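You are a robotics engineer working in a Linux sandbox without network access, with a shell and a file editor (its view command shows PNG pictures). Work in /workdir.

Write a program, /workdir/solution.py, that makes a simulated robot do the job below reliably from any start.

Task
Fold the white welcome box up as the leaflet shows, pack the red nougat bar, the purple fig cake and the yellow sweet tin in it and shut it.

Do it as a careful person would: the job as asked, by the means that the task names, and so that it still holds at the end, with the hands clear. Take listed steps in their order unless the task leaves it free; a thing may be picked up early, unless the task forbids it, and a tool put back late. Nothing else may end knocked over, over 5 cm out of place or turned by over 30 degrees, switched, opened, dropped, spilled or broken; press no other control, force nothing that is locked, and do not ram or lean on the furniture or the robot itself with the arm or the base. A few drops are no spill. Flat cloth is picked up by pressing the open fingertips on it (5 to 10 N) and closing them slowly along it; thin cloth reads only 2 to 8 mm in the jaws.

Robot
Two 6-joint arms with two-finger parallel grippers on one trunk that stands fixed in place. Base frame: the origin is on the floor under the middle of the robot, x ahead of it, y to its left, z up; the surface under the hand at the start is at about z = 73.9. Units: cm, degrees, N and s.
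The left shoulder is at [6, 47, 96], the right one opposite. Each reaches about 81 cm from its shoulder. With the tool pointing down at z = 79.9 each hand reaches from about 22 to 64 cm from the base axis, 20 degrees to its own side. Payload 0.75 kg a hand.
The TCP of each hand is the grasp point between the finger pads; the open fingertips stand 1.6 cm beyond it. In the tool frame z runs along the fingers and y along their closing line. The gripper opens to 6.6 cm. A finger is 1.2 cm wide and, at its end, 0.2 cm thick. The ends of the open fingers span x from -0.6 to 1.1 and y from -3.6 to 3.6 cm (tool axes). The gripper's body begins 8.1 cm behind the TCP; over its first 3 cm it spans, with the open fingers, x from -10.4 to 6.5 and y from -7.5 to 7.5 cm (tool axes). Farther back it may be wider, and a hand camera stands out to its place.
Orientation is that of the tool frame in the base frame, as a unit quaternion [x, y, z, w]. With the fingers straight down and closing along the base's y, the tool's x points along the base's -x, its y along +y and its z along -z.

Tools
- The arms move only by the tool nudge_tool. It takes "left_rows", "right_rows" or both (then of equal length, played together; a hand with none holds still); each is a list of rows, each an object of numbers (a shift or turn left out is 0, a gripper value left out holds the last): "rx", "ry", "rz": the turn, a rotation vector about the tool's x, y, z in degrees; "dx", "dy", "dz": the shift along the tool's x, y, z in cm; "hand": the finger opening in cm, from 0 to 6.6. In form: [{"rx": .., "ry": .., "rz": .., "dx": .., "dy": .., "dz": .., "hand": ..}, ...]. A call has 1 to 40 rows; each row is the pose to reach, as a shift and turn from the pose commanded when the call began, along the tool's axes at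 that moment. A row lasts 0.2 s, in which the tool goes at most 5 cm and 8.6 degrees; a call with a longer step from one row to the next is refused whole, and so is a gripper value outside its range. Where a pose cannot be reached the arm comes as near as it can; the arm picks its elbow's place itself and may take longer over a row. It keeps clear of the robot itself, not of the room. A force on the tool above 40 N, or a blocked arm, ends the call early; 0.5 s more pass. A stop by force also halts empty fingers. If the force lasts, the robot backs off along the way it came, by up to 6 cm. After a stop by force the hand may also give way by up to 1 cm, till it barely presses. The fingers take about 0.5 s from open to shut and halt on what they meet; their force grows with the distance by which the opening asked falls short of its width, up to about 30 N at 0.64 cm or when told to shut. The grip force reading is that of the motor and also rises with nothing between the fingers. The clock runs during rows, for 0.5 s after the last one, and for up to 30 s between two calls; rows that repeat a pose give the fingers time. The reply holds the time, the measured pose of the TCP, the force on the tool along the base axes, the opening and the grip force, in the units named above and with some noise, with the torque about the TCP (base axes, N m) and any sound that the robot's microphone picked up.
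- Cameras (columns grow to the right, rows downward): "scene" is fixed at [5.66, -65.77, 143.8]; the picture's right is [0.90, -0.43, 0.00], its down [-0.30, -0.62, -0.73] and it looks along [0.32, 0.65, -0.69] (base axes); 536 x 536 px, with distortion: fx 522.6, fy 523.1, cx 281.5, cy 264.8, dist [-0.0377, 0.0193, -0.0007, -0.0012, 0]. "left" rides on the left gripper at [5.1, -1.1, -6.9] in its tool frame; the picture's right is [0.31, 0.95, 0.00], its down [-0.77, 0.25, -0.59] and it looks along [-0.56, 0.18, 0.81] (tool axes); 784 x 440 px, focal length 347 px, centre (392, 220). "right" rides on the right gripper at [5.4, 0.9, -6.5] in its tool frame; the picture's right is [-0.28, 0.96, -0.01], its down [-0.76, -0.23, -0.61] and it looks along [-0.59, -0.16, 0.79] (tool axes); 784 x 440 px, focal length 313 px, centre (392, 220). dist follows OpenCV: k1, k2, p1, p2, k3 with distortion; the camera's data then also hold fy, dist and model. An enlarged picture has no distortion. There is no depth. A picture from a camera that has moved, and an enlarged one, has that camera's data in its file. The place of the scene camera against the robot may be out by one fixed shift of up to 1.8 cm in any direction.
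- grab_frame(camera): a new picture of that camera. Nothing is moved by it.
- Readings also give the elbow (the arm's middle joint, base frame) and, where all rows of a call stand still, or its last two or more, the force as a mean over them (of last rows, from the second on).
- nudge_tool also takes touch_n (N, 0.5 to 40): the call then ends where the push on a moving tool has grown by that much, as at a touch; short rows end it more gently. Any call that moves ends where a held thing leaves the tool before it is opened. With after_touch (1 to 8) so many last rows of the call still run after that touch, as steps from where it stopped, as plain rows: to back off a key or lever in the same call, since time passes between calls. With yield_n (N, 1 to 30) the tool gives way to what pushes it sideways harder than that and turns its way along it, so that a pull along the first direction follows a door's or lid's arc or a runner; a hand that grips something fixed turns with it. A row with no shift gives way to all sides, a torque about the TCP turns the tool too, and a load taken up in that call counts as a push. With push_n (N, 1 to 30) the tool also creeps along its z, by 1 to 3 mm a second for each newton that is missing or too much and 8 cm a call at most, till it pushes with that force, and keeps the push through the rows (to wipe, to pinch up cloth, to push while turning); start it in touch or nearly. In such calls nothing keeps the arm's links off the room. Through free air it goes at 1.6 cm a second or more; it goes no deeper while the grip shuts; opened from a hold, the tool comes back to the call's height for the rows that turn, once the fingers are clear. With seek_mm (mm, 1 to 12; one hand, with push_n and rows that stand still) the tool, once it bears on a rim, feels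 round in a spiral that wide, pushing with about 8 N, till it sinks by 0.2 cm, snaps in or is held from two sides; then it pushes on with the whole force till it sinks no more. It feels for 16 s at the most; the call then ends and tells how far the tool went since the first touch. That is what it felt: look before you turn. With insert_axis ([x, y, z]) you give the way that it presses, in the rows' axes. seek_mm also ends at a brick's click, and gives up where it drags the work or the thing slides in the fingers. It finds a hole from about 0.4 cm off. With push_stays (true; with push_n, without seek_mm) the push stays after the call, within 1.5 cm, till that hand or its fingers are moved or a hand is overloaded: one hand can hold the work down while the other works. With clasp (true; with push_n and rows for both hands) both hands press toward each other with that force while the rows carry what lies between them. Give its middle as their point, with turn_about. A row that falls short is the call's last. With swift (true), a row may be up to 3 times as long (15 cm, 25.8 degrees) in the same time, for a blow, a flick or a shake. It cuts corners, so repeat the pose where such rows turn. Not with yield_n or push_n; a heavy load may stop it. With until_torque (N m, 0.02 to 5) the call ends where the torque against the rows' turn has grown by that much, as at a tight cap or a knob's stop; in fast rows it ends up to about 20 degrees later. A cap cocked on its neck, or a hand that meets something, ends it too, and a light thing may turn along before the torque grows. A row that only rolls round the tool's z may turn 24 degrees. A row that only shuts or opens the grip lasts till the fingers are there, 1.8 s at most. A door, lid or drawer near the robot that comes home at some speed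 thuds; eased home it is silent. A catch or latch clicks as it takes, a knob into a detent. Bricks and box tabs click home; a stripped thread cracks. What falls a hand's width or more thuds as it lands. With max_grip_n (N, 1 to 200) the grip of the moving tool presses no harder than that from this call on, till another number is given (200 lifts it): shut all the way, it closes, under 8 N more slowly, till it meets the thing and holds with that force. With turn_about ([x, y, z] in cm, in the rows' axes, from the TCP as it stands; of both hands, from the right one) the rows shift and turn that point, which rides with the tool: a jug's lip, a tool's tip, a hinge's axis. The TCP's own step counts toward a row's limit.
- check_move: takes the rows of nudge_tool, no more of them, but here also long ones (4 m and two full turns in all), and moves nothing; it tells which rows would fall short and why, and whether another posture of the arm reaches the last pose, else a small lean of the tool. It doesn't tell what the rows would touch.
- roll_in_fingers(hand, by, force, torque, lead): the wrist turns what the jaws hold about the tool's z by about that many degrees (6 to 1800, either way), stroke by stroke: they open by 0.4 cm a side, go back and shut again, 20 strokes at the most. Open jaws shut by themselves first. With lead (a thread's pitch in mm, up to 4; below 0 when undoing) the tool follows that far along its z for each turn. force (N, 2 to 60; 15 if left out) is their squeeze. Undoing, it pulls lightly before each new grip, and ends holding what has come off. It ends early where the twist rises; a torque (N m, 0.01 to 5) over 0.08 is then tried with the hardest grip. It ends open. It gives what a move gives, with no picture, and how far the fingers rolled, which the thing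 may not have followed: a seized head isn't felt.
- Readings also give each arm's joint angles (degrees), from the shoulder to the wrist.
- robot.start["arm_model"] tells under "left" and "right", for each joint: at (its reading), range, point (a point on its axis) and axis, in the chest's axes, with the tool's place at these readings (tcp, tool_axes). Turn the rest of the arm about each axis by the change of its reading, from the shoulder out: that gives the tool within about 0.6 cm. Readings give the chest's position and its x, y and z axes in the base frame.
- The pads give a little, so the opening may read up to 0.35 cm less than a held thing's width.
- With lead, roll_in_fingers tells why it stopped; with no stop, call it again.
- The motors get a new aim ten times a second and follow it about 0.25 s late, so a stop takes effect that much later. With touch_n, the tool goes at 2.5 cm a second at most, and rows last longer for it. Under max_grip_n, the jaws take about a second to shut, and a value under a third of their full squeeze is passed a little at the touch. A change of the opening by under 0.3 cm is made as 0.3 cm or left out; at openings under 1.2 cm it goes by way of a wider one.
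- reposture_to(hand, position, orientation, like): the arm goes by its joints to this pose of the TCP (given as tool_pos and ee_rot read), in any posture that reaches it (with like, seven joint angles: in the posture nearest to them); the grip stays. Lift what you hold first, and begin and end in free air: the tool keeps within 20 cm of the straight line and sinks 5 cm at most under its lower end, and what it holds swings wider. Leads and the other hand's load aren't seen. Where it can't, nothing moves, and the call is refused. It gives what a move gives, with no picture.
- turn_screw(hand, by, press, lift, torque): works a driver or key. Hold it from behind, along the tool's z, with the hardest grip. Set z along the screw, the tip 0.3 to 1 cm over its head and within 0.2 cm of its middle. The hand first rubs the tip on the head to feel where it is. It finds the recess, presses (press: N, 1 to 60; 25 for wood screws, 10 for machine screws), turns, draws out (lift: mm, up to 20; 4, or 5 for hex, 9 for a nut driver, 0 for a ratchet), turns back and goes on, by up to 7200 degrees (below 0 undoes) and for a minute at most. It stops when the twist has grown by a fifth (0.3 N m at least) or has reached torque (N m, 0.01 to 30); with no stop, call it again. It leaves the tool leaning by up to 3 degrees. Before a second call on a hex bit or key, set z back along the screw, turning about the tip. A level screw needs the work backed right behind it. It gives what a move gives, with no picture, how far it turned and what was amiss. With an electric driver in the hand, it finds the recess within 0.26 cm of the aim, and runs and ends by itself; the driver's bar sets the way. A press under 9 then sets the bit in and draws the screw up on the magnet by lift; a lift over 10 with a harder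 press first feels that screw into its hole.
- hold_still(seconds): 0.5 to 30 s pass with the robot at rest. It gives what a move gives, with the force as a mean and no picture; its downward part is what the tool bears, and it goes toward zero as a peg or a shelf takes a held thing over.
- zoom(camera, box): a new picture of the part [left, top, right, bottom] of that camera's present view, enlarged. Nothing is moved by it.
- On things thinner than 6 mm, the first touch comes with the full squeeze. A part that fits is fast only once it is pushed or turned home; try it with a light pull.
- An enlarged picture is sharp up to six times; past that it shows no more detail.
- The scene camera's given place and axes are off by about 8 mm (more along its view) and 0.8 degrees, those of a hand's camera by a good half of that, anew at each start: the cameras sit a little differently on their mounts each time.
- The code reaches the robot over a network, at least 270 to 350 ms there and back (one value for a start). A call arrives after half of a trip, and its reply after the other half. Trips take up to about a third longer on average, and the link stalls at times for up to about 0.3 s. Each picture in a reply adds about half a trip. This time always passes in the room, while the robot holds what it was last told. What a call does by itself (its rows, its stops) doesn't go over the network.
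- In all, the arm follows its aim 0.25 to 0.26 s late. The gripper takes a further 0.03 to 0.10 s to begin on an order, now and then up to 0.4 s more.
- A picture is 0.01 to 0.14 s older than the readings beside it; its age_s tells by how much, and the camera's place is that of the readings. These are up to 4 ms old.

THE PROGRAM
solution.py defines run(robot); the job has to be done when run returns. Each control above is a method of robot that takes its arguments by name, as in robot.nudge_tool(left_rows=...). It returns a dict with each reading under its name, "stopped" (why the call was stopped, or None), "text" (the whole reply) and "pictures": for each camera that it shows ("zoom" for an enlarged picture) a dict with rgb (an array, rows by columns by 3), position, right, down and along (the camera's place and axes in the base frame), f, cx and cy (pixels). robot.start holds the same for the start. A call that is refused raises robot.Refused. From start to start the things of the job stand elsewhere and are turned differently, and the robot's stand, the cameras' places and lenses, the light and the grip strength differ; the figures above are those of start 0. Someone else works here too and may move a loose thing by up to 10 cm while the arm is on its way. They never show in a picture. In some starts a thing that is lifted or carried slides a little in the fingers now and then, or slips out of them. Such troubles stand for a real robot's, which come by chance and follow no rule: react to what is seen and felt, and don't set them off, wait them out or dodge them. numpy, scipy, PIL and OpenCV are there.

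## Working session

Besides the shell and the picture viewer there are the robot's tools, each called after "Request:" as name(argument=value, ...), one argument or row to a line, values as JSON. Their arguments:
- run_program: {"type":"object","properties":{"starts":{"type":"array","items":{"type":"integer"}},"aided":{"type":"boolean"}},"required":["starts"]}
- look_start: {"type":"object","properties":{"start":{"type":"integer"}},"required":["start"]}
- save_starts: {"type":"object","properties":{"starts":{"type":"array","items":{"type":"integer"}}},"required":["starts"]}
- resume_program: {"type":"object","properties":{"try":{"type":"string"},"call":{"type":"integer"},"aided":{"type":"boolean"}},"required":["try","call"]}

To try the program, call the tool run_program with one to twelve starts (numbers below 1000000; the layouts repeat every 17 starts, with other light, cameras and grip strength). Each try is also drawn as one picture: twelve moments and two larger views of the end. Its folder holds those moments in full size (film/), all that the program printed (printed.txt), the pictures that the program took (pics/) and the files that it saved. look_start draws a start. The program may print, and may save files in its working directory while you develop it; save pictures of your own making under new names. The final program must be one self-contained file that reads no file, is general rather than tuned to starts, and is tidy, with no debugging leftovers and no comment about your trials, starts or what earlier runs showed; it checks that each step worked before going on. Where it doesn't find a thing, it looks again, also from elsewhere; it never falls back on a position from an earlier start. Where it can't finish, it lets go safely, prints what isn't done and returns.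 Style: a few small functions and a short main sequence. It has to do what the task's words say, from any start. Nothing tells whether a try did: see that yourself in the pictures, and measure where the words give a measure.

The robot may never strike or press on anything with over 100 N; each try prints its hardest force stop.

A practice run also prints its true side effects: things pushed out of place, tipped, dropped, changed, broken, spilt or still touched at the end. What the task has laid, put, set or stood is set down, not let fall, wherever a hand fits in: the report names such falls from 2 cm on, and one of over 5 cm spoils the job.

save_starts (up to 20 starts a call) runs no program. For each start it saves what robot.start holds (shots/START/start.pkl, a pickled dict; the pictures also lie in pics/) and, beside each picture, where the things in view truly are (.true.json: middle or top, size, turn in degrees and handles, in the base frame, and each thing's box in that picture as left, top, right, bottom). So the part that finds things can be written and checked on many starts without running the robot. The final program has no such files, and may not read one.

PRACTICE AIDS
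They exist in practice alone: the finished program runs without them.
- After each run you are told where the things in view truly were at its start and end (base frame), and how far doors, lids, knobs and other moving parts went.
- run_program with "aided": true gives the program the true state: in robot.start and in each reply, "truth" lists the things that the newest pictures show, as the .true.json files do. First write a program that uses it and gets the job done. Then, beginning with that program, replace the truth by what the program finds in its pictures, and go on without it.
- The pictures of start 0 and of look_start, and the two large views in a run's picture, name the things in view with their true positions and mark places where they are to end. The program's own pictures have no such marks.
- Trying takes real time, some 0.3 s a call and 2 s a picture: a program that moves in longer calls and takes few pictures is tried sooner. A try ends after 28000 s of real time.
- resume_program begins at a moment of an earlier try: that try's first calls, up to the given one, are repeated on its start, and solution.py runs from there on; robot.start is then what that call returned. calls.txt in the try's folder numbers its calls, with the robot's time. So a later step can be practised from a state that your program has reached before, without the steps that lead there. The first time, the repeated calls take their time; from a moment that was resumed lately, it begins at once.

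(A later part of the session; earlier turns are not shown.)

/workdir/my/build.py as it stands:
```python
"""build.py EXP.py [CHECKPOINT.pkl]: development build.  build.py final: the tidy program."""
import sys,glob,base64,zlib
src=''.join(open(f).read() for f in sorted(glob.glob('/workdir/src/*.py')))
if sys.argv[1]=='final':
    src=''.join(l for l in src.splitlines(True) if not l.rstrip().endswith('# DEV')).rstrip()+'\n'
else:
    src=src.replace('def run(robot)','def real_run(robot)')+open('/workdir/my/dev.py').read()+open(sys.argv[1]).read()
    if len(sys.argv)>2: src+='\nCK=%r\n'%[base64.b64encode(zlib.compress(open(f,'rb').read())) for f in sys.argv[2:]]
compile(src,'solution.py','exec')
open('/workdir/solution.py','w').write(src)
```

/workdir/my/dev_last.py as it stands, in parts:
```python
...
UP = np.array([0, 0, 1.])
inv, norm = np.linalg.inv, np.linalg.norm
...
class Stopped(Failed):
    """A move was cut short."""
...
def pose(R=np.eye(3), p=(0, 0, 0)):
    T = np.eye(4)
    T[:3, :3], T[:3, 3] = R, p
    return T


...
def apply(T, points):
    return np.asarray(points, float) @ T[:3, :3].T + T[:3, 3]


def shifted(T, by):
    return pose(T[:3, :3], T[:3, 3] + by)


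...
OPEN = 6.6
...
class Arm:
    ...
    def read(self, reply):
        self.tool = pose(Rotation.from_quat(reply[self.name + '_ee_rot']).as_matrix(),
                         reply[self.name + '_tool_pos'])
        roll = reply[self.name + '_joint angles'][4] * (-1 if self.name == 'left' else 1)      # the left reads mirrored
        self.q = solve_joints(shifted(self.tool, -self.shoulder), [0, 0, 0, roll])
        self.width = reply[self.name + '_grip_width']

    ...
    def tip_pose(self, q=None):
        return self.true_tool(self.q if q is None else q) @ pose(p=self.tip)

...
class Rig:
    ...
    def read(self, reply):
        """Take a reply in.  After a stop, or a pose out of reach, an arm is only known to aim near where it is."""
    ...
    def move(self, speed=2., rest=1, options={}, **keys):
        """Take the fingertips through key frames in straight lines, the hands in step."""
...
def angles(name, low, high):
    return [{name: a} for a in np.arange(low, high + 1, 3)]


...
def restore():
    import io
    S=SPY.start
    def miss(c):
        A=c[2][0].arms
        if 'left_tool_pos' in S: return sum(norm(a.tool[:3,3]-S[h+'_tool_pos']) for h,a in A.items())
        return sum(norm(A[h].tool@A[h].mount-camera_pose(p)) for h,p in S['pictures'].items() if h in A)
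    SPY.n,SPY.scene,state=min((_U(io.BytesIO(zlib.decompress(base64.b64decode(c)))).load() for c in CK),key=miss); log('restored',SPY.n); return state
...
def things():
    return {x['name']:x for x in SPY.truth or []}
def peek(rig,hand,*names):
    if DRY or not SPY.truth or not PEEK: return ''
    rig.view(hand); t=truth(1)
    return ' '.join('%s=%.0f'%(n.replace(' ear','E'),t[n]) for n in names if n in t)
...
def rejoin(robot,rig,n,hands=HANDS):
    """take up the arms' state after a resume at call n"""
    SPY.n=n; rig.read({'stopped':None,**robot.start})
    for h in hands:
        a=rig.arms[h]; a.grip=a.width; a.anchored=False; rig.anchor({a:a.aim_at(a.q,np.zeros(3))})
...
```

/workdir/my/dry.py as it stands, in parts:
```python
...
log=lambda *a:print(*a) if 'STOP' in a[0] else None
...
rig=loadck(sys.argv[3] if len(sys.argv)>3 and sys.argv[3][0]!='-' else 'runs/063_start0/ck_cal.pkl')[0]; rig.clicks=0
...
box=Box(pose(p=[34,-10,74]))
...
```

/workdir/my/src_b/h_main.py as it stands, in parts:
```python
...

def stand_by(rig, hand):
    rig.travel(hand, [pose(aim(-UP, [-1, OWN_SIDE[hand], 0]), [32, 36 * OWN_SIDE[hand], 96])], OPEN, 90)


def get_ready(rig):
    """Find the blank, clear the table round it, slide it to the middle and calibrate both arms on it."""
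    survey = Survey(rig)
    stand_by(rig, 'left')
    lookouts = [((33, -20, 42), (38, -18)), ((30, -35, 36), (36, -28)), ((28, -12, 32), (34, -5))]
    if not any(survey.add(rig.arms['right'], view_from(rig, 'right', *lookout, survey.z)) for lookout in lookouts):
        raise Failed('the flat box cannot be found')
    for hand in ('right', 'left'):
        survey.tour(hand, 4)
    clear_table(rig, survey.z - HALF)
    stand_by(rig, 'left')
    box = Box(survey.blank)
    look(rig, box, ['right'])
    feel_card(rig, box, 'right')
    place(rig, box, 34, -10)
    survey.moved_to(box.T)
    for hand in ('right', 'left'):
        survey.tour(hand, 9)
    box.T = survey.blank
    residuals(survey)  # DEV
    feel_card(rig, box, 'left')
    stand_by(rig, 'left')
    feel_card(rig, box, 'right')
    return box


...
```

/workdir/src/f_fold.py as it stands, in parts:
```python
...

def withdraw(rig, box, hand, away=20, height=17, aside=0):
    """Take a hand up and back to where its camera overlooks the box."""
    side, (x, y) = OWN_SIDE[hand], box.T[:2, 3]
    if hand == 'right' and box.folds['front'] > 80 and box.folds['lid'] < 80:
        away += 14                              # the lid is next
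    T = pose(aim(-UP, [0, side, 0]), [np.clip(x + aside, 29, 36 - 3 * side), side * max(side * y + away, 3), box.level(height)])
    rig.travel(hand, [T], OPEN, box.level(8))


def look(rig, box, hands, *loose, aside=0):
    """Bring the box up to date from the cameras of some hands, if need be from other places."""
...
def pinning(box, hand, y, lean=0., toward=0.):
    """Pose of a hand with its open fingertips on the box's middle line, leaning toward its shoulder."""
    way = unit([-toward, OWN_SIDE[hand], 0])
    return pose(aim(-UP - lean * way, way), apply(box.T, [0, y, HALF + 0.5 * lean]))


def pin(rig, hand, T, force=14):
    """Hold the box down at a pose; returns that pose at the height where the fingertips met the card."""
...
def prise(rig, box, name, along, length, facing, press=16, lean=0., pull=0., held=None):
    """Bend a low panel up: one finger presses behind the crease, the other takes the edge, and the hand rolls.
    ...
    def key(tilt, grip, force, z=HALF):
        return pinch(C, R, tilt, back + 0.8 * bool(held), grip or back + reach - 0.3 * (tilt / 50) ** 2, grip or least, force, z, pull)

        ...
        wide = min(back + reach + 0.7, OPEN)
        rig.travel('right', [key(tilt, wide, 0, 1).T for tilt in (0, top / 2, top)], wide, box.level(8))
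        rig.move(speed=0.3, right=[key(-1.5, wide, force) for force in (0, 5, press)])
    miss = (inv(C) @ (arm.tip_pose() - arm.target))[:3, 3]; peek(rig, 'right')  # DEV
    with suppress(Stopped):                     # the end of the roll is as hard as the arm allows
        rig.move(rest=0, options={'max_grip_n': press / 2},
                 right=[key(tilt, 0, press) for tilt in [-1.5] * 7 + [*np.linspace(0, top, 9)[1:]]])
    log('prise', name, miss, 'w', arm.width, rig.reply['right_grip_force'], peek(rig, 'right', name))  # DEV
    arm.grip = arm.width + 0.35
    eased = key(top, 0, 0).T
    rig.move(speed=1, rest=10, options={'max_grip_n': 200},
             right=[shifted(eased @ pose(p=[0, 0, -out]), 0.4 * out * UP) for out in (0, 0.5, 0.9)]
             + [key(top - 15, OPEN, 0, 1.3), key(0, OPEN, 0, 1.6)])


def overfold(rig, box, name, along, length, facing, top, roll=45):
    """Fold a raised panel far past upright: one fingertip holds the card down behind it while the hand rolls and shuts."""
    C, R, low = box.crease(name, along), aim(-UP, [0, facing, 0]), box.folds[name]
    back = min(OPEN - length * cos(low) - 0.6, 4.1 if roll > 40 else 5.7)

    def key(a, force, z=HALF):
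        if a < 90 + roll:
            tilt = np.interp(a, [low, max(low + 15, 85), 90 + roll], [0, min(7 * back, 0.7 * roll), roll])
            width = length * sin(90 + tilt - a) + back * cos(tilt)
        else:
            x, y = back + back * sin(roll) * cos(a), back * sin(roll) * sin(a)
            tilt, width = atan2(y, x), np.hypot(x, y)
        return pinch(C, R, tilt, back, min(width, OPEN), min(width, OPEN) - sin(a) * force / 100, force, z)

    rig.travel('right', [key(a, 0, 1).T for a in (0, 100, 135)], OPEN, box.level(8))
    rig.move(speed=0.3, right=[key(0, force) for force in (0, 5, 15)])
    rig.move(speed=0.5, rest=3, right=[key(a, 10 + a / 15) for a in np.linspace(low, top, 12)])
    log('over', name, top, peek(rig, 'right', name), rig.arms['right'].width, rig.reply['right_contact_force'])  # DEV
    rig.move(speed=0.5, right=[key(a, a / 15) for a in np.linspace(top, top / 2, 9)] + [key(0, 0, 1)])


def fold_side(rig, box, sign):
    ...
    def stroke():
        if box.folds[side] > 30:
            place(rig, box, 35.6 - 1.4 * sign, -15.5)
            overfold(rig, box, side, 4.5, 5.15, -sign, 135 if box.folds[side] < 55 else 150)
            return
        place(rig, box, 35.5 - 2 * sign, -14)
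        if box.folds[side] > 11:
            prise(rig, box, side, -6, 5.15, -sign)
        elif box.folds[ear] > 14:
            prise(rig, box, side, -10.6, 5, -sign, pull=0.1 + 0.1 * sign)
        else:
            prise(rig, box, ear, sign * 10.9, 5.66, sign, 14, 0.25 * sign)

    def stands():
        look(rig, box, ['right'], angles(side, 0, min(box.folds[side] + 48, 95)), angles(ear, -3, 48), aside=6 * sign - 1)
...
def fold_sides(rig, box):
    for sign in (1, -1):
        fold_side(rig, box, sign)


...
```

```bash
cd /workdir && cut -c1-260 runs/089_start322/log.txt; ls runs/089_start322/pics | grep zoom
```

```text
restored 137
hung side-=24 backE-=24 back=-1 front=0 lid=-0 [37.9, -12.9, 75.8] 5 tips [-13.32 -10.64   3.84] [ -7.13 -10.64   1.58] lag [-0.06 -0.04 -0.01] [-0.04  0.02 -0.01] [7.3, 5.0, -6.8]
(array([-54.53,  42.3 ,  71.34, -29.73,  42.41,  53.83]), 12)
~pin left 16 0.16 [-0.8, 0.8, 11.7]
~pin left 16 -0.01 [2.7, -3.8, 9.8]
pinned side-=23 backE-=46 back=-1 front=1 lid=-1 [37.7, -13.1, 75.1] 1 tips [-13.35 -10.66   3.8 ] [ -7.16 -10.68   1.54] lag [-0.09 -0.08 -0.02] [-0.03 -0.07 -0.01] [6.3, 4.7, -5.8]
up 0.5 side-=19 backE-=46 back=-2 front=2 lid=-1 [37.7, -13.1, 75.2] 1 tips [-13.47 -10.75   4.1 ] [ -7.28 -10.75   1.82] lag [-0.21 -0.17 -0.23] [-0.04 -0.06 -0.  ] [1.4, 1.0, -9.6]
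up 1 side-=19 backE-=50 back=-2 front=2 lid=-1 [37.7, -13.1, 75.3] 2 tips [-13.34 -10.72   4.62] [ -7.16 -10.72   2.34] lag [-0.09 -0.12 -0.22] [-0.05 -0.05  0.03] [0.5, 0.0, -10.3]
up 2 side-=16 backE-=59 back=-2 front=2 lid=-1 [37.6, -13.0, 75.3] 2 tips [-13.26 -10.65   5.58] [ -7.08 -10.65   3.3 ] lag [-0.01 -0.04 -0.18] [-0.09  0.02  0.04] [1.0, 1.1, -10.5]
up 3 side-=13 backE-=64 back=-2 front=2 lid=-1 [37.6, -13.0, 75.3] 2 tips [-13.26 -10.67   6.64] [ -7.06 -10.67   4.39] lag [ 0.01 -0.08 -0.16] [-0.11  0.06  0.02] [0.8, 2.0, -8.6]
up 4 side-=10 backE-=66 back=-2 front=2 lid=-1 [37.6, -13.0, 75.2] 2 tips [-13.22 -10.69   7.66] [ -7.02 -10.69   5.42] lag [ 0.02 -0.06 -0.15] [-0.12  0.11  0.  ] [0.5, 1.4, -9.6]
up 6 side-=19 backE-=34 back=0 front=1 lid=-1 [37.6, -13.0, 75.0] 0 tips [-13.22 -10.66   9.76] [ -7.03 -10.65   7.52] lag [ 0.03 -0.01 -0.03] [-0.12  0.11 -0.04] [0.6, 1.3, -6.3]
265_zoom.json
265_zoom.png
278_zoom.json
278_zoom.png
```

```bash
cd /workdir
python3 - <<'E'
import re
p='src/f_fold.py'; s=open(p).read()
old=s[s.index("    arm.grip = arm.width + 0.35\n    eased"):s.index("def overfold")]
new='''    arm.grip = arm.width + 0.35
    eased = [shifted(key(top, 0, 0).T @ pose(p=[0, 0, -out]), 0.4 * out * UP) for out in (0, 0.5, 0.9)]
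    for _ in range(3):                          # the card clings to the fingertip until the hand has rolled back
        with suppress(Stopped):
            return rig.move(speed=1, rest=10, options={'max_grip_n': 200},
                            right=eased + [key(top - 15, OPEN, 0, 1.3), key(0, OPEN, 0, 1.6)])
    raise Stopped('the hand cannot roll back')


def lift_off(rig, box):
    """Lift the right hand while the left pins the blank, an edge of which may be wedged on a finger."""
    low = rig.arms['right'].target
    T = pin(rig, 'left', pinning(box, 'left', (inv(box.T) @ low)[1, 3] + 16.5, 0.7), 16)
    rig.move(speed=1, right=shifted(low, 8 * UP))
    log('~lift off', rig.arms['right'].lag, rig.arms['left'].lag)  # DEV
    rig.move(speed=0.5, left=[T, shifted(T, UP)])
    stand_by(rig, 'left')


'''
s=s.replace(old,new)
s=s.replace("""            prise(rig, box, ear, sign * 10.9, 5.66, sign, 14, 0.25 * sign)
""","""            prise(rig, box, ear, sign * 10.9, 5.66, sign, 14, 0.25 * sign)
        lift_off(rig, box)
""")
h=open('src/h_main.py').read()
sb=h[h.index("def stand_by"):h.index("def get_ready")]
h=h.replace(sb,''); open('src/h_main.py','w').write(h)
s=s.replace("def withdraw(",sb+"def withdraw(",1)
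open(p,'w').write(s)
E
diff my/src_b/f_fold.py src/f_fold.py; ls -t my/*.pkl runs/079_start310/*.pkl 2>/dev/null | head; cat my/dry.py | head -90
```

```text
5a6,9
> def stand_by(rig, hand):
>     rig.travel(hand, [pose(aim(-UP, [-1, OWN_SIDE[hand], 0]), [32, 36 * OWN_SIDE[hand], 96])], OPEN, 90)
> 
> 
185,188c189,204
<     eased = key(top, 0, 0).T
<     rig.move(speed=1, rest=10, options={'max_grip_n': 200},
<              right=[shifted(eased @ pose(p=[0, 0, -out]), 0.4 * out * UP) for out in (0, 0.5, 0.9)]
<              + [key(top - 15, OPEN, 0, 1.3), key(0, OPEN, 0, 1.6)])
---
>     eased = [shifted(key(top, 0, 0).T @ pose(p=[0, 0, -out]), 0.4 * out * UP) for out in (0, 0.5, 0.9)]
>     for _ in range(3):                          # the card clings to the fingertip until the hand has rolled back
>         with suppress(Stopped):
>             return rig.move(speed=1, rest=10, options={'max_grip_n': 200},
>                             right=eased + [key(top - 15, OPEN, 0, 1.3), key(0, OPEN, 0, 1.6)])
>     raise Stopped('the hand cannot roll back')
> 
> 
> def lift_off(rig, box):
>     """Lift the right hand while the left pins the blank, an edge of which may be wedged on a finger."""
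>     low = rig.arms['right'].target
>     T = pin(rig, 'left', pinning(box, 'left', (inv(box.T) @ low)[1, 3] + 16.5, 0.7), 16)
>     rig.move(speed=1, right=shifted(low, 8 * UP))
>     log('~lift off', rig.arms['right'].lag, rig.arms['left'].lag)  # DEV
>     rig.move(speed=0.5, left=[T, shifted(T, UP)])
>     stand_by(rig, 'left')
227a244
>         lift_off(rig, box)
runs/079_start310/ck_re.pkl
my/hyp2.pkl
my/hyp.pkl
my/calfit.pkl
"""dry.py FIRST LAST [CK]: kinematic dry run with clearances"""
import sys
exec(open('/workdir/my/env.py').read())
DRY=True
def boxes(w):
    B=[((-2.4,1.4),(-7.5,7.5),(8.9,11.3)),((-11,-2),(-3.2,3.2),(10.5,15)),((3.3,6.5),(-2.3,2.3),(7.4,11.5)),((-3,3.5),(-3.7,3.7),(11,24))]
    for s in np.arange(0,9,1.):
        for k in (-1,1): B.append(((-min(.55+.42*(s+.5),3.2),.55+.19*min(s+.5,5)),tuple(sorted((k*w/2,k*(w/2+min(.15+.445*(s+.5),2.7))))),(s,s+1)))
    B=np.array(B,float); B[:,2]=-B[:,2,::-1]; return B
def pts(B): return np.concatenate([np.stack(np.meshgrid(*[np.linspace(a,b,2+int((b-a)/1.5)) for a,b in bb]),-1).reshape(-1,3) for bb in B])
def sdf(B,P):
    d=np.maximum(B[None,:,:,0]-P[:,None],P[:,None]-B[None,:,:,1]); return (norm(np.maximum(d,0),axis=2)+np.minimum(d.max(2),0)).min(1)
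G=np.mgrid[-14:14:.5,-35:20:.5].reshape(2,-1).T+.01
PP={n:np.r_[np.c_[G[within_outline(PANELS[n][3],G)],np.zeros(within_outline(PANELS[n][3],G).sum())],EDGE_POINT[EDGE_PANEL==NAMES.index(n)]] for n in NAMES}
def links(a,q):
    p=chain(q)[1]+a.shoulder; return np.r_[np.linspace(p[1],p[2],10),np.linspace(p[2],p[3],12)]
Q={h:[] for h in HANDS}; BOX=[None]; TOT=[0]
_aim=Arm.aim_at
def aim_at(s,q,push): Q[s.name].append(q); return _aim(s,q,push)
Arm.aim_at=aim_at
def send(rig,rows,options={}):
    import inspect
    fr=[f for f in inspect.stack()[2:] if f.function not in('<module>','main','w','repeat','stroke')]
    box=next((f.frame.f_locals['box'] for f in inspect.stack() if isinstance(f.frame.f_locals.get('box'),Box)),None)
    n=len(next(iter(rows.values()))); TOT[0]+=n*.2+.9
    m=dict(ball=99,hands=99,table=99,plat=99,leaf=99,body=99,fing=99); who={}
    for i in range(n):
        S={}
        for h,a in rig.arms.items():
            q=Q[h][i] if h in rows else a.goal; w=rows[h][i][1] if h in rows else a.grip
            T=a.tip_pose(q); B=boxes(max(w,0)); S[h]=(T,B,apply(T,pts(B)),links(a,q))
        (T1,B1,P1,L1),(T2,B2,P2,L2)=S.values()
        m['hands']=min(m['hands'],sdf(B1,apply(inv(T1),P2)).min(),sdf(B1,apply(inv(T1),L2)).min()-3.3,sdf(B2,apply(inv(T2),L1)).min()-3.3,norm(L1[:,None]-L2,axis=2).min()-6.6)
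        for h in rows:
            T,B,P,L=S[h]; z0=box.T[2,3] if box else 74
            m['table']=min(m['table'],apply(T,pts(B[:4]))[:,2].min()-z0,L[:,2].min()-3.3-z0)
            m['plat']=min(m['plat'],np.maximum(P[:,0]-16.8,P[:,2]-87).min(),np.maximum(L[12:,0]-16,L[12:,2]-84).min()-3.3)
            A=np.r_[P,L+[3.3,0,0]]; m['leaf']=min(m['leaf'],np.max([50+(A[:,2]-z0)*.36-A[:,0],A[:,2]-z0-27,A[:,1]-12],0).min())
            m['ball']=min(m['ball'],np.max([46.5-P[:,0],6-P[:,1],P[:,2]-z0-7],0).min())
            if box:
                F=panel_frames(box.folds)
                for j,nm in enumerate(NAMES):
                    X=apply(inv(T)@box.T@F[j],PP[nm])
                    for k,bb in (('body',B[:4]),('fing',B[4:])):
                        d=sdf(bb,X).min()
                        if k=='body': d=min(d,norm(apply(inv(T),L)[:,None]-X[::5],axis=2).min()-3.3)
                        if d<m[k]: m[k]=d; who[k]=nm
    o=' '.join(f"{k}={v:.1f}{who.get(k,'')}" for k,v in m.items() if v<(LIM if k!='fing' else .6 if fr and fr[0].function=='travel' else -99))
    for h in rows:
        a=rig.arms[h]; q=np.array(Q[h]); r=min(a.room(x) for x in q); pm=abs(q[:,4]).min()
        if r<8: o+=f' {h} room={r:.0f} {np.round(min(q,key=a.room))}'
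        if pm<15: o+=f' {h} pitch={pm:.0f}'
        if '-q' in sys.argv: print(h,np.round(q[::3]).astype(int).tolist())
        a.q=a.goal; a.grip=rows[h][-1][1]; a.width=max(a.grip,.2); Q[h].clear()
    if o or '-v' in sys.argv: print('>'.join(f.function for f in fr[::-1]),''.join(h[0] for h in rows),n,o,[np.round(rig.arms[h].q).astype(int).tolist() for h in rows] if '-v' in sys.argv else '')
LIM=2.2
Rig.send=send; Rig.view=lambda s,c:None
log=lambda *a:print(*a) if 'STOP' in a[0] else None
def after(name,f):
    g=globals()[name]
    def w(rig,box,*a,**k):
        r=g(rig,box,*a,**k); f(rig,box,*a); return r
    globals()[name]=w
track=lambda *a:True; likeliest=lambda *a:{}
after('prise',lambda r,b,n,*a:b.folds.update({n:23 if 'ear' in n else b.folds[n]+18 if 'side' in n else 36}))
after('overfold',lambda r,b,n,al,L,f,top,*a:b.folds.update({n:{106:56,135:64,140:81,150:77}.get(top,95)},**({'back ear'+n[-1]:5} if 'side' in n else {})))
after('tuck_ear',lambda r,b,h,n:b.folds.update({n:89}))
after('raise_front',lambda r,b:b.folds.update(front=47,top=22,inner=12))
after('roll_front',lambda r,b:b.folds.update(ROLLED))
after('press_tabs',lambda r,b,*a:setattr(r,'clicks',2))
after('tuck_flap',lambda r,b:b.folds.update(back=88,lid=94,flap=86))
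after('leave_side',lambda r,b,h,*a:h=='left' and b.folds.update(back=max(35,b.folds['back'])))
rig=loadck(sys.argv[3] if len(sys.argv)>3 and sys.argv[3][0]!='-' else 'runs/063_start0/ck_cal.pkl')[0]; rig.clicks=0
first,last=map(int,sys.argv[1:3])
if first==0:
    Survey.add=lambda *a:True; find_fingertips=lambda v,b,a:a.tip
    for x,y in ((30,-1),(47,-24),(34,-10)):
        sv=Survey(rig); sv.moved_to(pose(p=[x,y,74])); print('tour',x,y); stand_by(rig,'left')
        for h in ('right','left'): sv.tour(h,9 if x==34 else 4)
    for l in LOOKOUTS: view_from(rig,'left',*l,74)
box=Box(pose(p=[34,-10,74]))
for h in HANDS: stand_by(rig,h)
AT={s:pose(rot(z=30*i),[30+7*i,32,73.85]) for i,s in enumerate(SWEETS)}
find_sweet=lambda v,s,*a:AT[s]
def _moved(rig,sweet,goals): AT[sweet]=goals[0]
after('move_sweet',_moved)
for i in range(1,last+1):
    if i<first:
        box.folds.update([{'side+':77,'side-':77},{n:89 for n in NAMES if 'ear' in n},ROLLED,{'wing+':95,'wing-':95,'flap':56},{'back':35},{}][i-1]); box.T=pose(p=[37,-1,74] if i>4 else [35,-10,74])
    else: print('--',STEPS[i-1][0],round(TOT[0])); STEPS[i-1][1](rig,box)
```

```bash
cd /workdir && sed -i 's/^LIM=2.2/LIM=float(__import__("os").environ.get("LIM",2.2))/' my/dry.py && LIM=6 timeout 550 python3 my/dry.py 1 1 runs/078_start212/ck_0.pkl | grep 'lift_off\|STOP' | cut -c1-170
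```

```text
fold_sides>fold_side>lift_off>pin>travel l 18 table=3.8 body=3.7top 
fold_sides>fold_side>lift_off>pin l 6 table=2.8 body=2.7top 
fold_sides>fold_side>lift_off r 9 leaf=5.2 
fold_sides>fold_side>lift_off l 4 table=2.8 body=2.7top 
fold_sides>fold_side>lift_off>stand_by>travel l 22 table=5.6 body=5.5inner 
fold_sides>fold_side>lift_off>pin>travel l 18 hands=4.9 table=3.8 body=3.8top 
fold_sides>fold_side>lift_off>pin l 6 hands=4.9 table=2.8 body=2.8inner 
fold_sides>fold_side>lift_off r 9 hands=4.9 leaf=2.6 
fold_sides>fold_side>lift_off l 4 hands=5.9 table=2.8 body=2.8inner 
fold_sides>fold_side>lift_off>stand_by>travel l 22 hands=4.9 table=5.6 body=5.6top 
fold_sides>fold_side>lift_off>pin>travel l 17 ball=5.5 hands=4.9 table=3.8 body=3.8inner 
fold_sides>fold_side>lift_off>pin l 6 ball=5.5 hands=4.9 table=2.8 body=2.8inner 
fold_sides>fold_side>lift_off r 9 hands=4.9 leaf=2.6 body=5.8back ear+ 
fold_sides>fold_side>lift_off l 4 ball=5.5 hands=5.9 table=2.8 body=2.8inner 
fold_sides>fold_side>lift_off>stand_by>travel l 21 ball=5.5 hands=4.9 table=5.6 body=5.6inner 
fold_sides>fold_side>lift_off>pin>travel l 18 ball=5.3 table=3.8 body=3.5front ear+ 
fold_sides>fold_side>lift_off>pin l 6 ball=5.3 table=2.8 body=2.7front ear+ 
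fold_sides>fold_side>lift_off r 9 plat=5.3 
fold_sides>fold_side>lift_off l 4 ball=5.3 table=2.8 body=2.7front ear+ 
fold_sides>fold_side>lift_off>stand_by>travel l 22 ball=5.3 table=5.6 body=5.2front ear+ 
fold_sides>fold_side>lift_off>pin>travel l 18 ball=5.3 hands=4.9 table=3.8 body=3.5front ear+ 
fold_sides>fold_side>lift_off>pin l 6 ball=5.3 hands=4.9 table=2.8 body=2.7front ear+ 
fold_sides>fold_side>lift_off r 9 hands=4.9 plat=2.6 
fold_sides>fold_side>lift_off l 4 ball=5.3 hands=5.9 table=2.8 body=2.7front ear+ 
fold_sides>fold_side>lift_off>stand_by>travel l 22 ball=5.3 hands=4.9 table=5.6 body=5.2front ear+ 
fold_sides>fold_side>lift_off>pin>travel l 17 ball=2.6 hands=4.9 table=3.8 body=3.8inner 
fold_sides>fold_side>lift_off>pin l 6 ball=2.0 hands=4.9 table=2.8 body=2.8inner 
fold_sides>fold_side>lift_off r 9 hands=4.9 plat=2.7 body=5.8back ear- 
fold_sides>fold_side>lift_off l 4 ball=2.0 hands=5.9 table=2.8 body=2.8inner 
fold_sides>fold_side>lift_off>stand_by>travel l 21 ball=3.1 hands=4.9 table=5.6 body=5.6inner 
```

```bash
cd /workdir && sed -i "s/\[1, 3\] + 16.5, 0.7), 16)/[1, 3] + 15.5, 0.6), 16)/" src/f_fold.py && LIM=3.7 timeout 550 python3 my/dry.py 1 1 runs/078_start212/ck_0.pkl | grep 'lift_off\|STOP' | cut -c1-170 | cut -d'>' -f3- ; cat > my/e2.py <<'E'
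def state(rig,box,tag):
    a=rig.arms['right']; T=inv(box.T)@a.tip_pose(); p=peek(rig,'right','side+','back ear+','side-','back ear-','back','front','lid'); b=things().get('white welcome box',{})
    log(tag,p,b.get('centre'),b.get('tilt'),'tips',apply(T,[0,a.width/2,0]),apply(T,[0,-a.width/2,0]),'lag',a.lag,rig.arms['left'].lag,rig.reply['right_contact_force'])
def main(robot):
    rig,box=restore(); rejoin(robot,rig,200)
    state(rig,box,'hung')
    lift_off(rig,box)
    state(rig,box,'lifted')
    look(rig,box,['right'],angles('side+',0,48),angles('back ear+',-3,48),aside=5)
    fold_sides(rig,box)
E
python3 my/build.py my/e2.py runs/079_start310/ck_re.pkl; sed -n 196,203p runs/079_start310/calls.txt
```

```text
lift_off>pin l 6 table=3.5 body=3.3front 
lift_off l 4 table=3.5 body=3.3front 
lift_off>pin l 6 table=3.5 body=3.3top 
lift_off r 9 leaf=2.6 
lift_off l 4 table=3.5 body=3.3top 
lift_off>pin l 6 table=3.5 body=3.3inner 
lift_off r 9 leaf=2.6 
lift_off l 4 table=3.5 body=3.3inner 
lift_off>pin l 6 table=3.5 body=3.0front ear+ 
lift_off l 4 table=3.5 body=3.0front ear+ 
lift_off>pin l 6 table=3.5 body=3.0front ear+ 
lift_off r 9 plat=2.6 
lift_off l 4 table=3.5 body=3.0front ear+ 
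lift_off>pin>travel l 17 ball=3.5 
lift_off>pin l 6 ball=3.5 table=3.5 body=3.3inner 
lift_off r 9 plat=2.7 
lift_off l 4 ball=3.5 table=3.5 body=3.3inner 
196 455.9 s grab_frame
197 460.0 s nudge_tool
198 462.2 s nudge_tool
199 467.9 s nudge_tool
200 475.0 s nudge_tool
201 477.9 s nudge_tool
202 478.3 s grab_frame
203 483.2 s nudge_tool
```

Request:
resume_program(
  try="079_start310",
  call=200,
  aided=true,
)

```text
start 310: the program ran to its end; ended at 823 s after 134 calls; force stops 0; side effects: none; picture: runs/090_start310/film.png
truly, at the start (base frame, cm): white welcome box middle [36.8, -10.9, 74.7], turned -161.0 degrees; red nougat bar middle [28.2, 13.5, 75.5], turned -113.0 degrees; white welcome box inside top [36.8, -11.1, 74.9], turned -161.0 degrees; purple fig cake middle [42.7, 16.3, 75.6], turned 82.0 degrees; yellow sweet tin middle [43.0, 25.1, 75.6], turned -114.0 degrees; white welcome box inner wall middle [31.3, 5.1, 74.7], turned to -0.0 degrees (shut 90.0, open 0.0); white welcome box left front ear middle [43.2, 3.2, 74.7], turned to -0.0 degrees (shut 90.0, open 0.0); white welcome box wall top middle [32.2, 2.4, 74.7], turned to -0.0 degrees (shut 90.0, open 0.0); white welcome box front wall middle [33.1, -0.3, 74.7], turned to -0.0 degrees (shut 90.0, open 0.0); white welcome box right side middle [26.6, -14.4, 74.7], turned to -0.0 degrees (shut 90.0, open 0.0); white welcome box right front ear middle [23.0, -3.8, 74.7], turned to -0.0 degrees (shut 90.0, open 0.0); tennis ball middle [66.3, 24.0, 78.3], turned 59.0 degrees; white welcome box right back ear middle [30.2, -25.0, 74.7], turned to 0.0 degrees (shut 90.0, open 0.0); white welcome box back wall middle [40.4, -21.6, 74.7], turned to -0.0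 degrees (shut 90.0, open 0.0); white welcome box left side middle [46.9, -7.5, 74.7], turned to -0.0 degrees (shut 90.0, open 0.0); blue trinket dish middle [66.3, 24.0, 75.6], turned -121.0 degrees
truly, at the end (base frame, cm): white welcome box middle [38.2, -15.4, 74.7], turned 176.0 degrees; red nougat bar middle [32.8, 31.7, 75.5], turned -90.0 degrees; white welcome box inside top [38.2, -15.6, 74.9], turned 176.0 degrees; purple fig cake middle [40.5, 33.0, 75.6], turned 90.0 degrees; yellow sweet tin middle [34.9, 42.2, 75.6], turned -88.0 degrees; white welcome box right back ear middle [28.8, -26.0, 77.2], turned to -2.6 degrees (shut 90.0, open 0.0); white welcome box right lid wing middle [27.0, -37.0, 74.8], turned to 1.3 degrees (shut 90.0, open 0.0); white welcome box lid middle [36.7, -37.3, 74.7], turned to 0.0 degrees (shut 90.0, open 0.0); white welcome box back wall middle [37.4, -26.6, 74.7], turned to -0.0 degrees (shut 90.0, open 0.0); white welcome box lid flap middle [36.0, -47.5, 74.7], turned to 0.3 degrees (shut 90.0, open 0.0); white welcome box left back ear middle [46.2, -27.1, 77.2], turned to -0.7 degrees (shut 90.0, open 0.0); white welcome box left lid wing middle [46.4, -38.3, 74.8], turned to 0.6 degrees (shut 90.0, open 0.0); white welcome box right side middle [29.7, -14.8, 77.3], turned to 81.0 degrees (shut 90.0, open 0.0); white welcome box left side middle [46.9, -16.0, 77.2], turned to 76.7 degrees (shut 90.0, open 0.0); white welcome box right front ear middle [30.2, -3.6, 77.2], turned to -4.2 degrees (shut 90.0, open 0.0); white welcome box front wall middle [38.9, -4.2, 74.8], turned to 0.5 degrees (shut 90.0, open 0.0)
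truly, parts that move: white welcome box inner wall turns from 90 (shut) to 0 (open) degrees: -0 at the start, -0.1 to 0.7 on the way, 0.3 at the end; white welcome box left front ear turns from 90 (shut) to 0 (open) degrees: -0 at the start, -8.9 to 4.2 on the way, -0.3 at the end; white welcome box wall top turns from 90 (shut) to 0 (open) degrees: -0 at the start, -0 to 1 on the way, 0.6 at the end; white welcome box front wall turns from 90 (shut) to 0 (open) degrees: -0 at the start, -0.2 to 5.1 on the way, 0.5 at the end; white welcome box right side turns from 90 (shut) to 0 (open) degrees: -0 at the start, -0.2 to 142.3 on the way, 81 at the end; white welcome box right front ear turns from 90 (shut) to 0 (open) degrees: -0 at the start, -16.7 to 1.3 on the way, -4.2 at the end; white welcome box right back ear turns from 90 (shut) to 0 (open) degrees: 0 at the start, -17.8 to 53.6 on the way, -2.6 at the end; white welcome box back wall turns from 90 (shut) to 0 (open) degrees: -0 at the start, -4.5 to 6.6 on the way, -0 at the end
```

```bash
cd /workdir && cut -c1-230 runs/090_start310/log.txt | grep -v '~pin\|~drag' | head -60
```

```text
restored 0
hung side+=15 backE+=25 side-=0 backE-=1 back=-4 front=-0 lid=-1 [31.4, -13.4, 76.4] 6 tips [  7.11 -10.64   1.62] [ 13.68 -10.62   1.6 ] lag [-0.06 -0.02 -0.05] [ 0.02 -0.04 -0.  ] [9.4, 5.4, -5.6]
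~lift off [-0.11  0.08 -0.08] [-0.24  0.41 -0.3 ]
lifted side+=16 backE+=24 side-=0 backE-=1 back=-0 front=0 lid=0 [31.4, -13.4, 74.7] 0 tips [  7.1  -10.46   9.62] [ 13.67 -10.45   9.63] lag [-0.07  0.14 -0.03] [-0.01 -0.14  0.  ] [-0.2, 0.6, -6.5]
  see #212 0.84 [ 31.49 -13.46] 6.7 err [ 0.1 -0.1] side+=17 backE+=24
  see #222 0.84 [ 33.37 -13.41] 1.9 err [0.2 0.1] 
prise side+ [-0.13  0.01 -0.02] w 4.74 0.0 side+=68
~lift off [-0.07  0.03 -0.08] [ 0.04  0.1  -0.  ]
  see #235 0.83 [ 32.19 -14.13] 1.4 err [ 0.1 -0.1] side+=35 backE+=25
  see #241 0.96 [ 34.29 -15.58] 0.9 err [ 0.1 -0.1] 
over side+ 135 side+=120 0.99 [5.3, 2.5, 18.9]
  see #248 0.81 [ 32.31 -16.08] 1.0 err [ 0.1 -0.3] side+=65 backE+=12
  see #255 0.95 [ 34.11 -15.44] 0.8 err [ 0.1 -0. ] 
   !! 258 stopped in row 23 (right hand): the held thing left the tool; the commanded pose is now the measured one
over side+ 150 side+=139 2.05 [3.0, -1.6, 18.4]
  see #264 0.82 [ 33.38 -15.68] 1.1 err [ 0.1 -0.2] side+=80 backE+=-2
  see #271 0.95 [ 37.73 -13.93] 0.9 err [ 0.1 -0.1] 
prise back ear- [-0.04  0.06  0.04] w 5.64 4.6 backE-=54
~lift off [-0.06 -0.07 -0.07] [-0.07 -0.06 -0.04]
  see #286 0.98 [ 37.68 -13.07] 0.2 err [ 0.1 -0.1] side-=1 backE-=25
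prise side- [-0.06  0.    0.16] w 5.12 7.6 side-=59
~lift off [ 0.01 -0.06 -0.12] [-0.09  0.04 -0.02]
  see #299 0.94 [ 38.21 -13.13] -0.9 err [ 0.1 -0. ] side-=28 backE-=26
prise side- [-0.06  0.03  0.14] w 4.28 0.0 side-=92
~lift off [-0.01 -0.08 -0.08] [-0.12  0.02 -0.03]
  see #312 0.92 [ 38.55 -13.34] -2.8 err [ 0.2 -0. ] side-=46 backE-=26
  see #318 0.90 [ 36.75 -15.53] -2.6 err [ 0. -0.] 
over side- 135 side-=132 1.43 [-4.7, -5.3, 24.0]
  see #325 0.84 [ 37.48 -15.53] -2.9 err [ 0.1 -0. ] side-=71 backE-=11
   !! 328 stopped in row 22 (right hand): the held thing left the tool; the commanded pose is now the measured one
over side- 150 side-=142 2.05 [1.6, 0.5, 23.3]
  see #334 0.85 [ 38.21 -15.45] -3.4 err [ 0. -0.] side-=77/81 backE-=-1
```

```bash
cd /workdir && python3 my/build.py final && grep -n 'DEV\|[^.]log(\|peek\|seen(\| st(' solution.py; cp solution.py my/final_c.py && mkdir -p my/src_c && cp src/*.py my/src_c/ && wc -l solution.py
```

```text
1558 solution.py
```

Request:
run_program(
  starts=[400,401,402,403,404,405,406,407,408,409,410,411],
)

```text
start 400: the program ran to its end; ended at 1776 s after 670 calls; force stops 0; side effects: none; picture: runs/091_start400/film.png
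truly, at the start (base frame, cm): white welcome box middle [38.2, -10.7, 75.1], turned -153.0 degrees; white welcome box inside top [38.3, -10.8, 75.3], turned -153.0 degrees; purple fig cake middle [33.6, 17.0, 76.0], turned -64.0 degrees; yellow sweet tin middle [55.9, 16.6, 76.0], turned 165.0 degrees; tennis ball middle [53.4, 31.9, 78.7], turned 104.0 degrees; white welcome box right side middle [28.7, -15.6, 75.1], turned to -0.0 degrees (shut 90.0, open 0.0); white welcome box front wall middle [33.0, -0.7, 75.1], turned to -0.0 degrees (shut 90.0, open 0.0); blue trinket dish middle [53.4, 31.9, 76.0], turned -76.0 degrees; white welcome box right front ear middle [23.5, -5.6, 75.1], turned to -0.0 degrees (shut 90.0, open 0.0); white welcome box wall top middle [31.7, 1.8, 75.1], turned to -0.0 degrees (shut 90.0, open 0.0); white welcome box back wall middle [43.4, -20.6, 75.1], turned to -0.0 degrees (shut 90.0, open 0.0); white welcome box inner wall middle [30.4, 4.4, 75.1], turned to -0.0 degrees (shut 90.0, open 0.0); white welcome box left side middle [47.7, -5.7, 75.1], turned to -0.0 degrees (shut 90.0, open 0.0); white welcome box right back ear middle [33.9, -25.5, 75.1], turned to 0.0 degrees (shut 90.0, open 0.0); white welcome box left front ear middle [42.5, 4.2, 75.1], turned to -0.0 degrees (shut 90.0, open 0.0); white welcome box left back ear middle [52.8, -15.6, 75.1], turned to 0.0 degrees (shut 90.0, open 0.0)
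truly, at the end (base frame, cm): white welcome box wall top middle [35.8, 10.3, 80.2], turned to 87.7 degrees (shut 90.0, open 0.0); white welcome box front wall middle [35.8, 10.7, 77.7], turned to 89.4 degrees (shut 90.0, open 0.0); white welcome box inner wall middle [35.8, 10.0, 77.7], turned to 91.5 degrees (shut 90.0, open 0.0); white welcome box lid flap middle [35.8, 9.5, 77.5], turned to 85.3 degrees (shut 90.0, open 0.0); white welcome box lid middle [36.1, 1.3, 79.9], turned to 94.4 degrees (shut 90.0, open 0.0); white welcome box right side middle [27.9, 1.7, 77.7], turned to 89.6 degrees (shut 90.0, open 0.0); white welcome box right lid wing middle [28.6, 1.3, 78.0], turned to 95.2 degrees (shut 90.0, open 0.0); white welcome box left lid wing middle [43.6, 1.8, 78.0], turned to 95.3 degrees (shut 90.0, open 0.0); white welcome box left side middle [44.2, 2.3, 77.7], turned to 89.6 degrees (shut 90.0, open 0.0); tennis ball middle [53.4, 31.9, 78.7], turned 104.0 degrees; blue trinket dish middle [53.4, 31.9, 76.0], turned -76.0 degrees; white welcome box back wall middle [36.4, -6.8, 77.7], turned to 87.7 degrees (shut 90.0, open 0.0)
truly, parts that move: white welcome box right side turns from 90 (shut) to 0 (open) degrees: -0 at the start, -0 to 143 on the way, 89.6 at the end; white welcome box front wall turns from 90 (shut) to 0 (open) degrees: -0 at the start, -0.2 to 90.5 on the way, 89.4 at the end; white welcome box right front ear turns from 90 (shut) to 0 (open) degrees: -0 at the start, -16.6 to 156.1 on the way, 89.6 at the end; white welcome box wall top turns from 90 (shut) to 0 (open) degrees: -0 at the start, -0.1 to 97.5 on the way, 87.7 at the end; white welcome box back wall turns from 90 (shut) to 0 (open) degrees: -0 at the start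, -9.5 to 90.5 on the way, 87.7 at the end; white welcome box inner wall turns from 90 (shut) to 0 (open) degrees: -0 at the start, -0 to 105.7 on the way, 91.5 at the end; white welcome box left side turns from 90 (shut) to 0 (open) degrees: -0 at the start, -0 to 141.4 on the way, 89.6 at the end; white welcome box right back ear turns from 90 (shut) to 0 (open) degrees: 0 at the start, -17.9 to 158.8 on the way, 89.5 at the end
The box is folded, packed and shut.

start 401: the program ran to its end; ended at 1803 s after 688 calls; force stops 1, the hardest at 40 N; side effects: gift drops on the floor; picture: runs/091_start401/film.png
truly, at the start (base frame, cm): white welcome box middle [30.9, -18.3, 74.0], turned 141.0 degrees; red nougat bar middle [50.1, 22.8, 74.8], turned 39.0 degrees; white welcome box inside top [30.8, -18.4, 74.1], turned 141.0 degrees; purple fig cake middle [43.3, 8.0, 74.8], turned 11.0 degrees; yellow sweet tin middle [48.7, -1.2, 74.8], turned 70.0 degrees; white welcome box front wall middle [38.0, -9.6, 74.0], turned to -0.0 degrees (shut 90.0, open 0.0); white welcome box right front ear middle [29.7, -2.8, 74.0], turned to -0.0 degrees (shut 90.0, open 0.0); white welcome box inner wall middle [41.6, -5.1, 74.0], turned to -0.0 degrees (shut 90.0, open 0.0); white welcome box wall top middle [39.8, -7.3, 74.0], turned to -0.0 degrees (shut 90.0, open 0.0); white welcome box left side middle [39.2, -25.0, 74.0], turned to -0.0 degrees (shut 90.0, open 0.0); white welcome box left front ear middle [46.3, -16.3, 74.0], turned to -0.0 degrees (shut 90.0, open 0.0); white welcome box back wall middle [23.8, -27.0, 74.0], turned to -0.0 degrees (shut 90.0, open 0.0); white welcome box left back ear middle [32.1, -33.7, 74.0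], turned to 0.0 degrees (shut 90.0, open 0.0); tennis ball middle [70.4, 8.6, 77.5], turned 7.0 degrees; blue trinket dish middle [70.4, 8.6, 74.8], turned -173.0 degrees; white welcome box lid middle [17.1, -35.3, 74.0], turned to 0.0 degrees (shut 90.0, open 0.0)
truly, at the end (base frame, cm): white welcome box middle [33.5, -18.6, 74.0], turned -173.0 degrees; red nougat bar middle [36.5, -4.5, 74.8], turned 3.0 degrees; white welcome box inside top [33.5, -18.8, 74.1], turned -173.0 degrees; purple fig cake middle [30.5, -16.8, 75.1], turned 96.0 degrees; yellow sweet tin middle [31.9, 49.4, 0.8], turned 88.0 degrees; white welcome box lid flap middle [37.1, -46.2, 86.3], turned to 52.1 degrees (shut 90.0, open 0.0); white welcome box left lid wing middle [43.5, -37.1, 82.2], turned to 95.4 degrees (shut 90.0, open 0.0); white welcome box right lid wing middle [28.6, -39.0, 82.2], turned to 94.9 degrees (shut 90.0, open 0.0); white welcome box lid middle [36.1, -38.7, 80.4], turned to -1.2 degrees (shut 90.0, open 0.0); white welcome box left back ear middle [39.9, -26.3, 76.6], turned to 87.1 degrees (shut 90.0, open 0.0); white welcome box back wall middle [34.9, -29.4, 75.2], turned to 29.4 degrees (shut 90.0, open 0.0); white welcome box right back ear middle [29.4, -27.5, 76.5], turned to 89.4 degrees (shut 90.0, open 0.0); box leaflet middle [58.8, -44.8, 87.1], turned -129.0 degrees; white welcome box left side middle [41.6, -17.5, 76.5], turned to 89.3 degrees (shut 90.0, open 0.0); white welcome box right side middle [25.5, -19.6, 76.5], turned to 91.1 degrees (shut 90.0, open 0.0); white welcome box wall top middle [32.4, -10.3, 79.1], turned to 86.9 degrees (shut 90.0, open 0.0)
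truly, parts that move: white welcome box front wall turns from 90 (shut) to 0 (open) degrees: -0 at the start, -0.1 to 90.6 on the way, 89.4 at the end; white welcome box right front ear turns from 90 (shut) to 0 (open) degrees: -0 at the start, -11.6 to 169.2 on the way, 89.6 at the end; white welcome box inner wall turns from 90 (shut) to 0 (open) degrees: -0 at the start, -0 to 100.1 on the way, 92.3 at the end; white welcome box wall top turns from 90 (shut) to 0 (open) degrees: -0 at the start, -0.1 to 97.1 on the way, 86.9 at the end; white welcome box left side turns from 90 (shut) to 0 (open) degrees: -0 at the start, -0.1 to 140.5 on the way, 89.3 at the end; white welcome box left front ear turns from 90 (shut) to 0 (open) degrees: -0 at the start, -7.8 to 161.4 on the way, 89.6 at the end; white welcome box back wall turns from 90 (shut) to 0 (open) degrees: -0 at the start, -9.2 to 90.5 on the way, 29.4 at the end; white welcome box left back ear turns from 90 (shut) to 0 (open) degrees: 0 at the start, -8.2 to 162.7 on the way, 87.1 at the end
Stopped, as the purple fig cake cannot be found. Not done: pack the sweets, shut the lid

start 402: the program ran to its end; ended at 1760 s after 653 calls; force stops 0; side effects: none; picture: runs/091_start402/film.png
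truly, at the start (base frame, cm): white welcome box middle [31.9, -5.5, 74.2], turned -180.0 degrees; red nougat bar middle [23.4, 24.8, 75.0], turned -79.0 degrees; white welcome box inside top [31.9, -5.7, 74.4], turned -180.0 degrees; purple fig cake middle [32.1, 43.4, 75.1], turned -91.0 degrees; yellow sweet tin middle [32.9, 29.5, 75.1], turned 93.0 degrees; white welcome box right side middle [21.2, -5.5, 74.2], turned to -0.0 degrees (shut 90.0, open 0.0); white welcome box front wall middle [31.9, 5.7, 74.2], turned to -0.0 degrees (shut 90.0, open 0.0); white welcome box right front ear middle [21.2, 5.7, 74.2], turned to -0.0 degrees (shut 90.0, open 0.0); white welcome box wall top middle [31.9, 8.6, 74.2], turned to -0.0 degrees (shut 90.0, open 0.0); white welcome box left side middle [42.6, -5.5, 74.2], turned to -0.0 degrees (shut 90.0, open 0.0); white welcome box back wall middle [31.9, -16.7, 74.2], turned to -0.0 degrees (shut 90.0, open 0.0); white welcome box inner wall middle [31.9, 11.4, 74.2], turned to -0.0 degrees (shut 90.0, open 0.0); white welcome box right back ear middle [21.2, -16.7, 74.2], turned to 0.0 degrees (shut 90.0, open 0.0); white welcome box left front ear middle [42.6, 5.8, 74.2], turned to -0.0 degrees (shut 90.0, open 0.0); white welcome box left back ear middle [42.6, -16.7, 74.2], turned to 0.0 degrees (shut 90.0, open 0.0); tennis ball middle [55.2, 31.5, 77.8], turned 118.0 degrees
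truly, at the end (base frame, cm): white welcome box wall top middle [36.9, 10.0, 79.4], turned to 85.5 degrees (shut 90.0, open 0.0); white welcome box front wall middle [36.9, 10.4, 76.8], turned to 89.5 degrees (shut 90.0, open 0.0); white welcome box inner wall middle [36.9, 9.7, 76.9], turned to 93.7 degrees (shut 90.0, open 0.0); white welcome box lid middle [37.2, 1.0, 79.0], turned to 94.6 degrees (shut 90.0, open 0.0); white welcome box right side middle [29.0, 1.4, 76.8], turned to 89.7 degrees (shut 90.0, open 0.0); white welcome box right lid wing middle [29.7, 1.0, 77.0], turned to 94.6 degrees (shut 90.0, open 0.0); white welcome box left lid wing middle [44.8, 1.5, 77.0], turned to 93.7 degrees (shut 90.0, open 0.0); white welcome box left side middle [45.3, 2.0, 76.8], turned to 89.7 degrees (shut 90.0, open 0.0); tennis ball middle [55.2, 31.5, 77.8], turned 118.0 degrees; white welcome box back wall middle [37.5, -7.1, 76.8], turned to 87.7 degrees (shut 90.0, open 0.0); blue trinket dish middle [55.2, 31.5, 75.1], turned -62.0 degrees; box leaflet middle [68.8, -12.5, 87.3], turned -78.0 degrees
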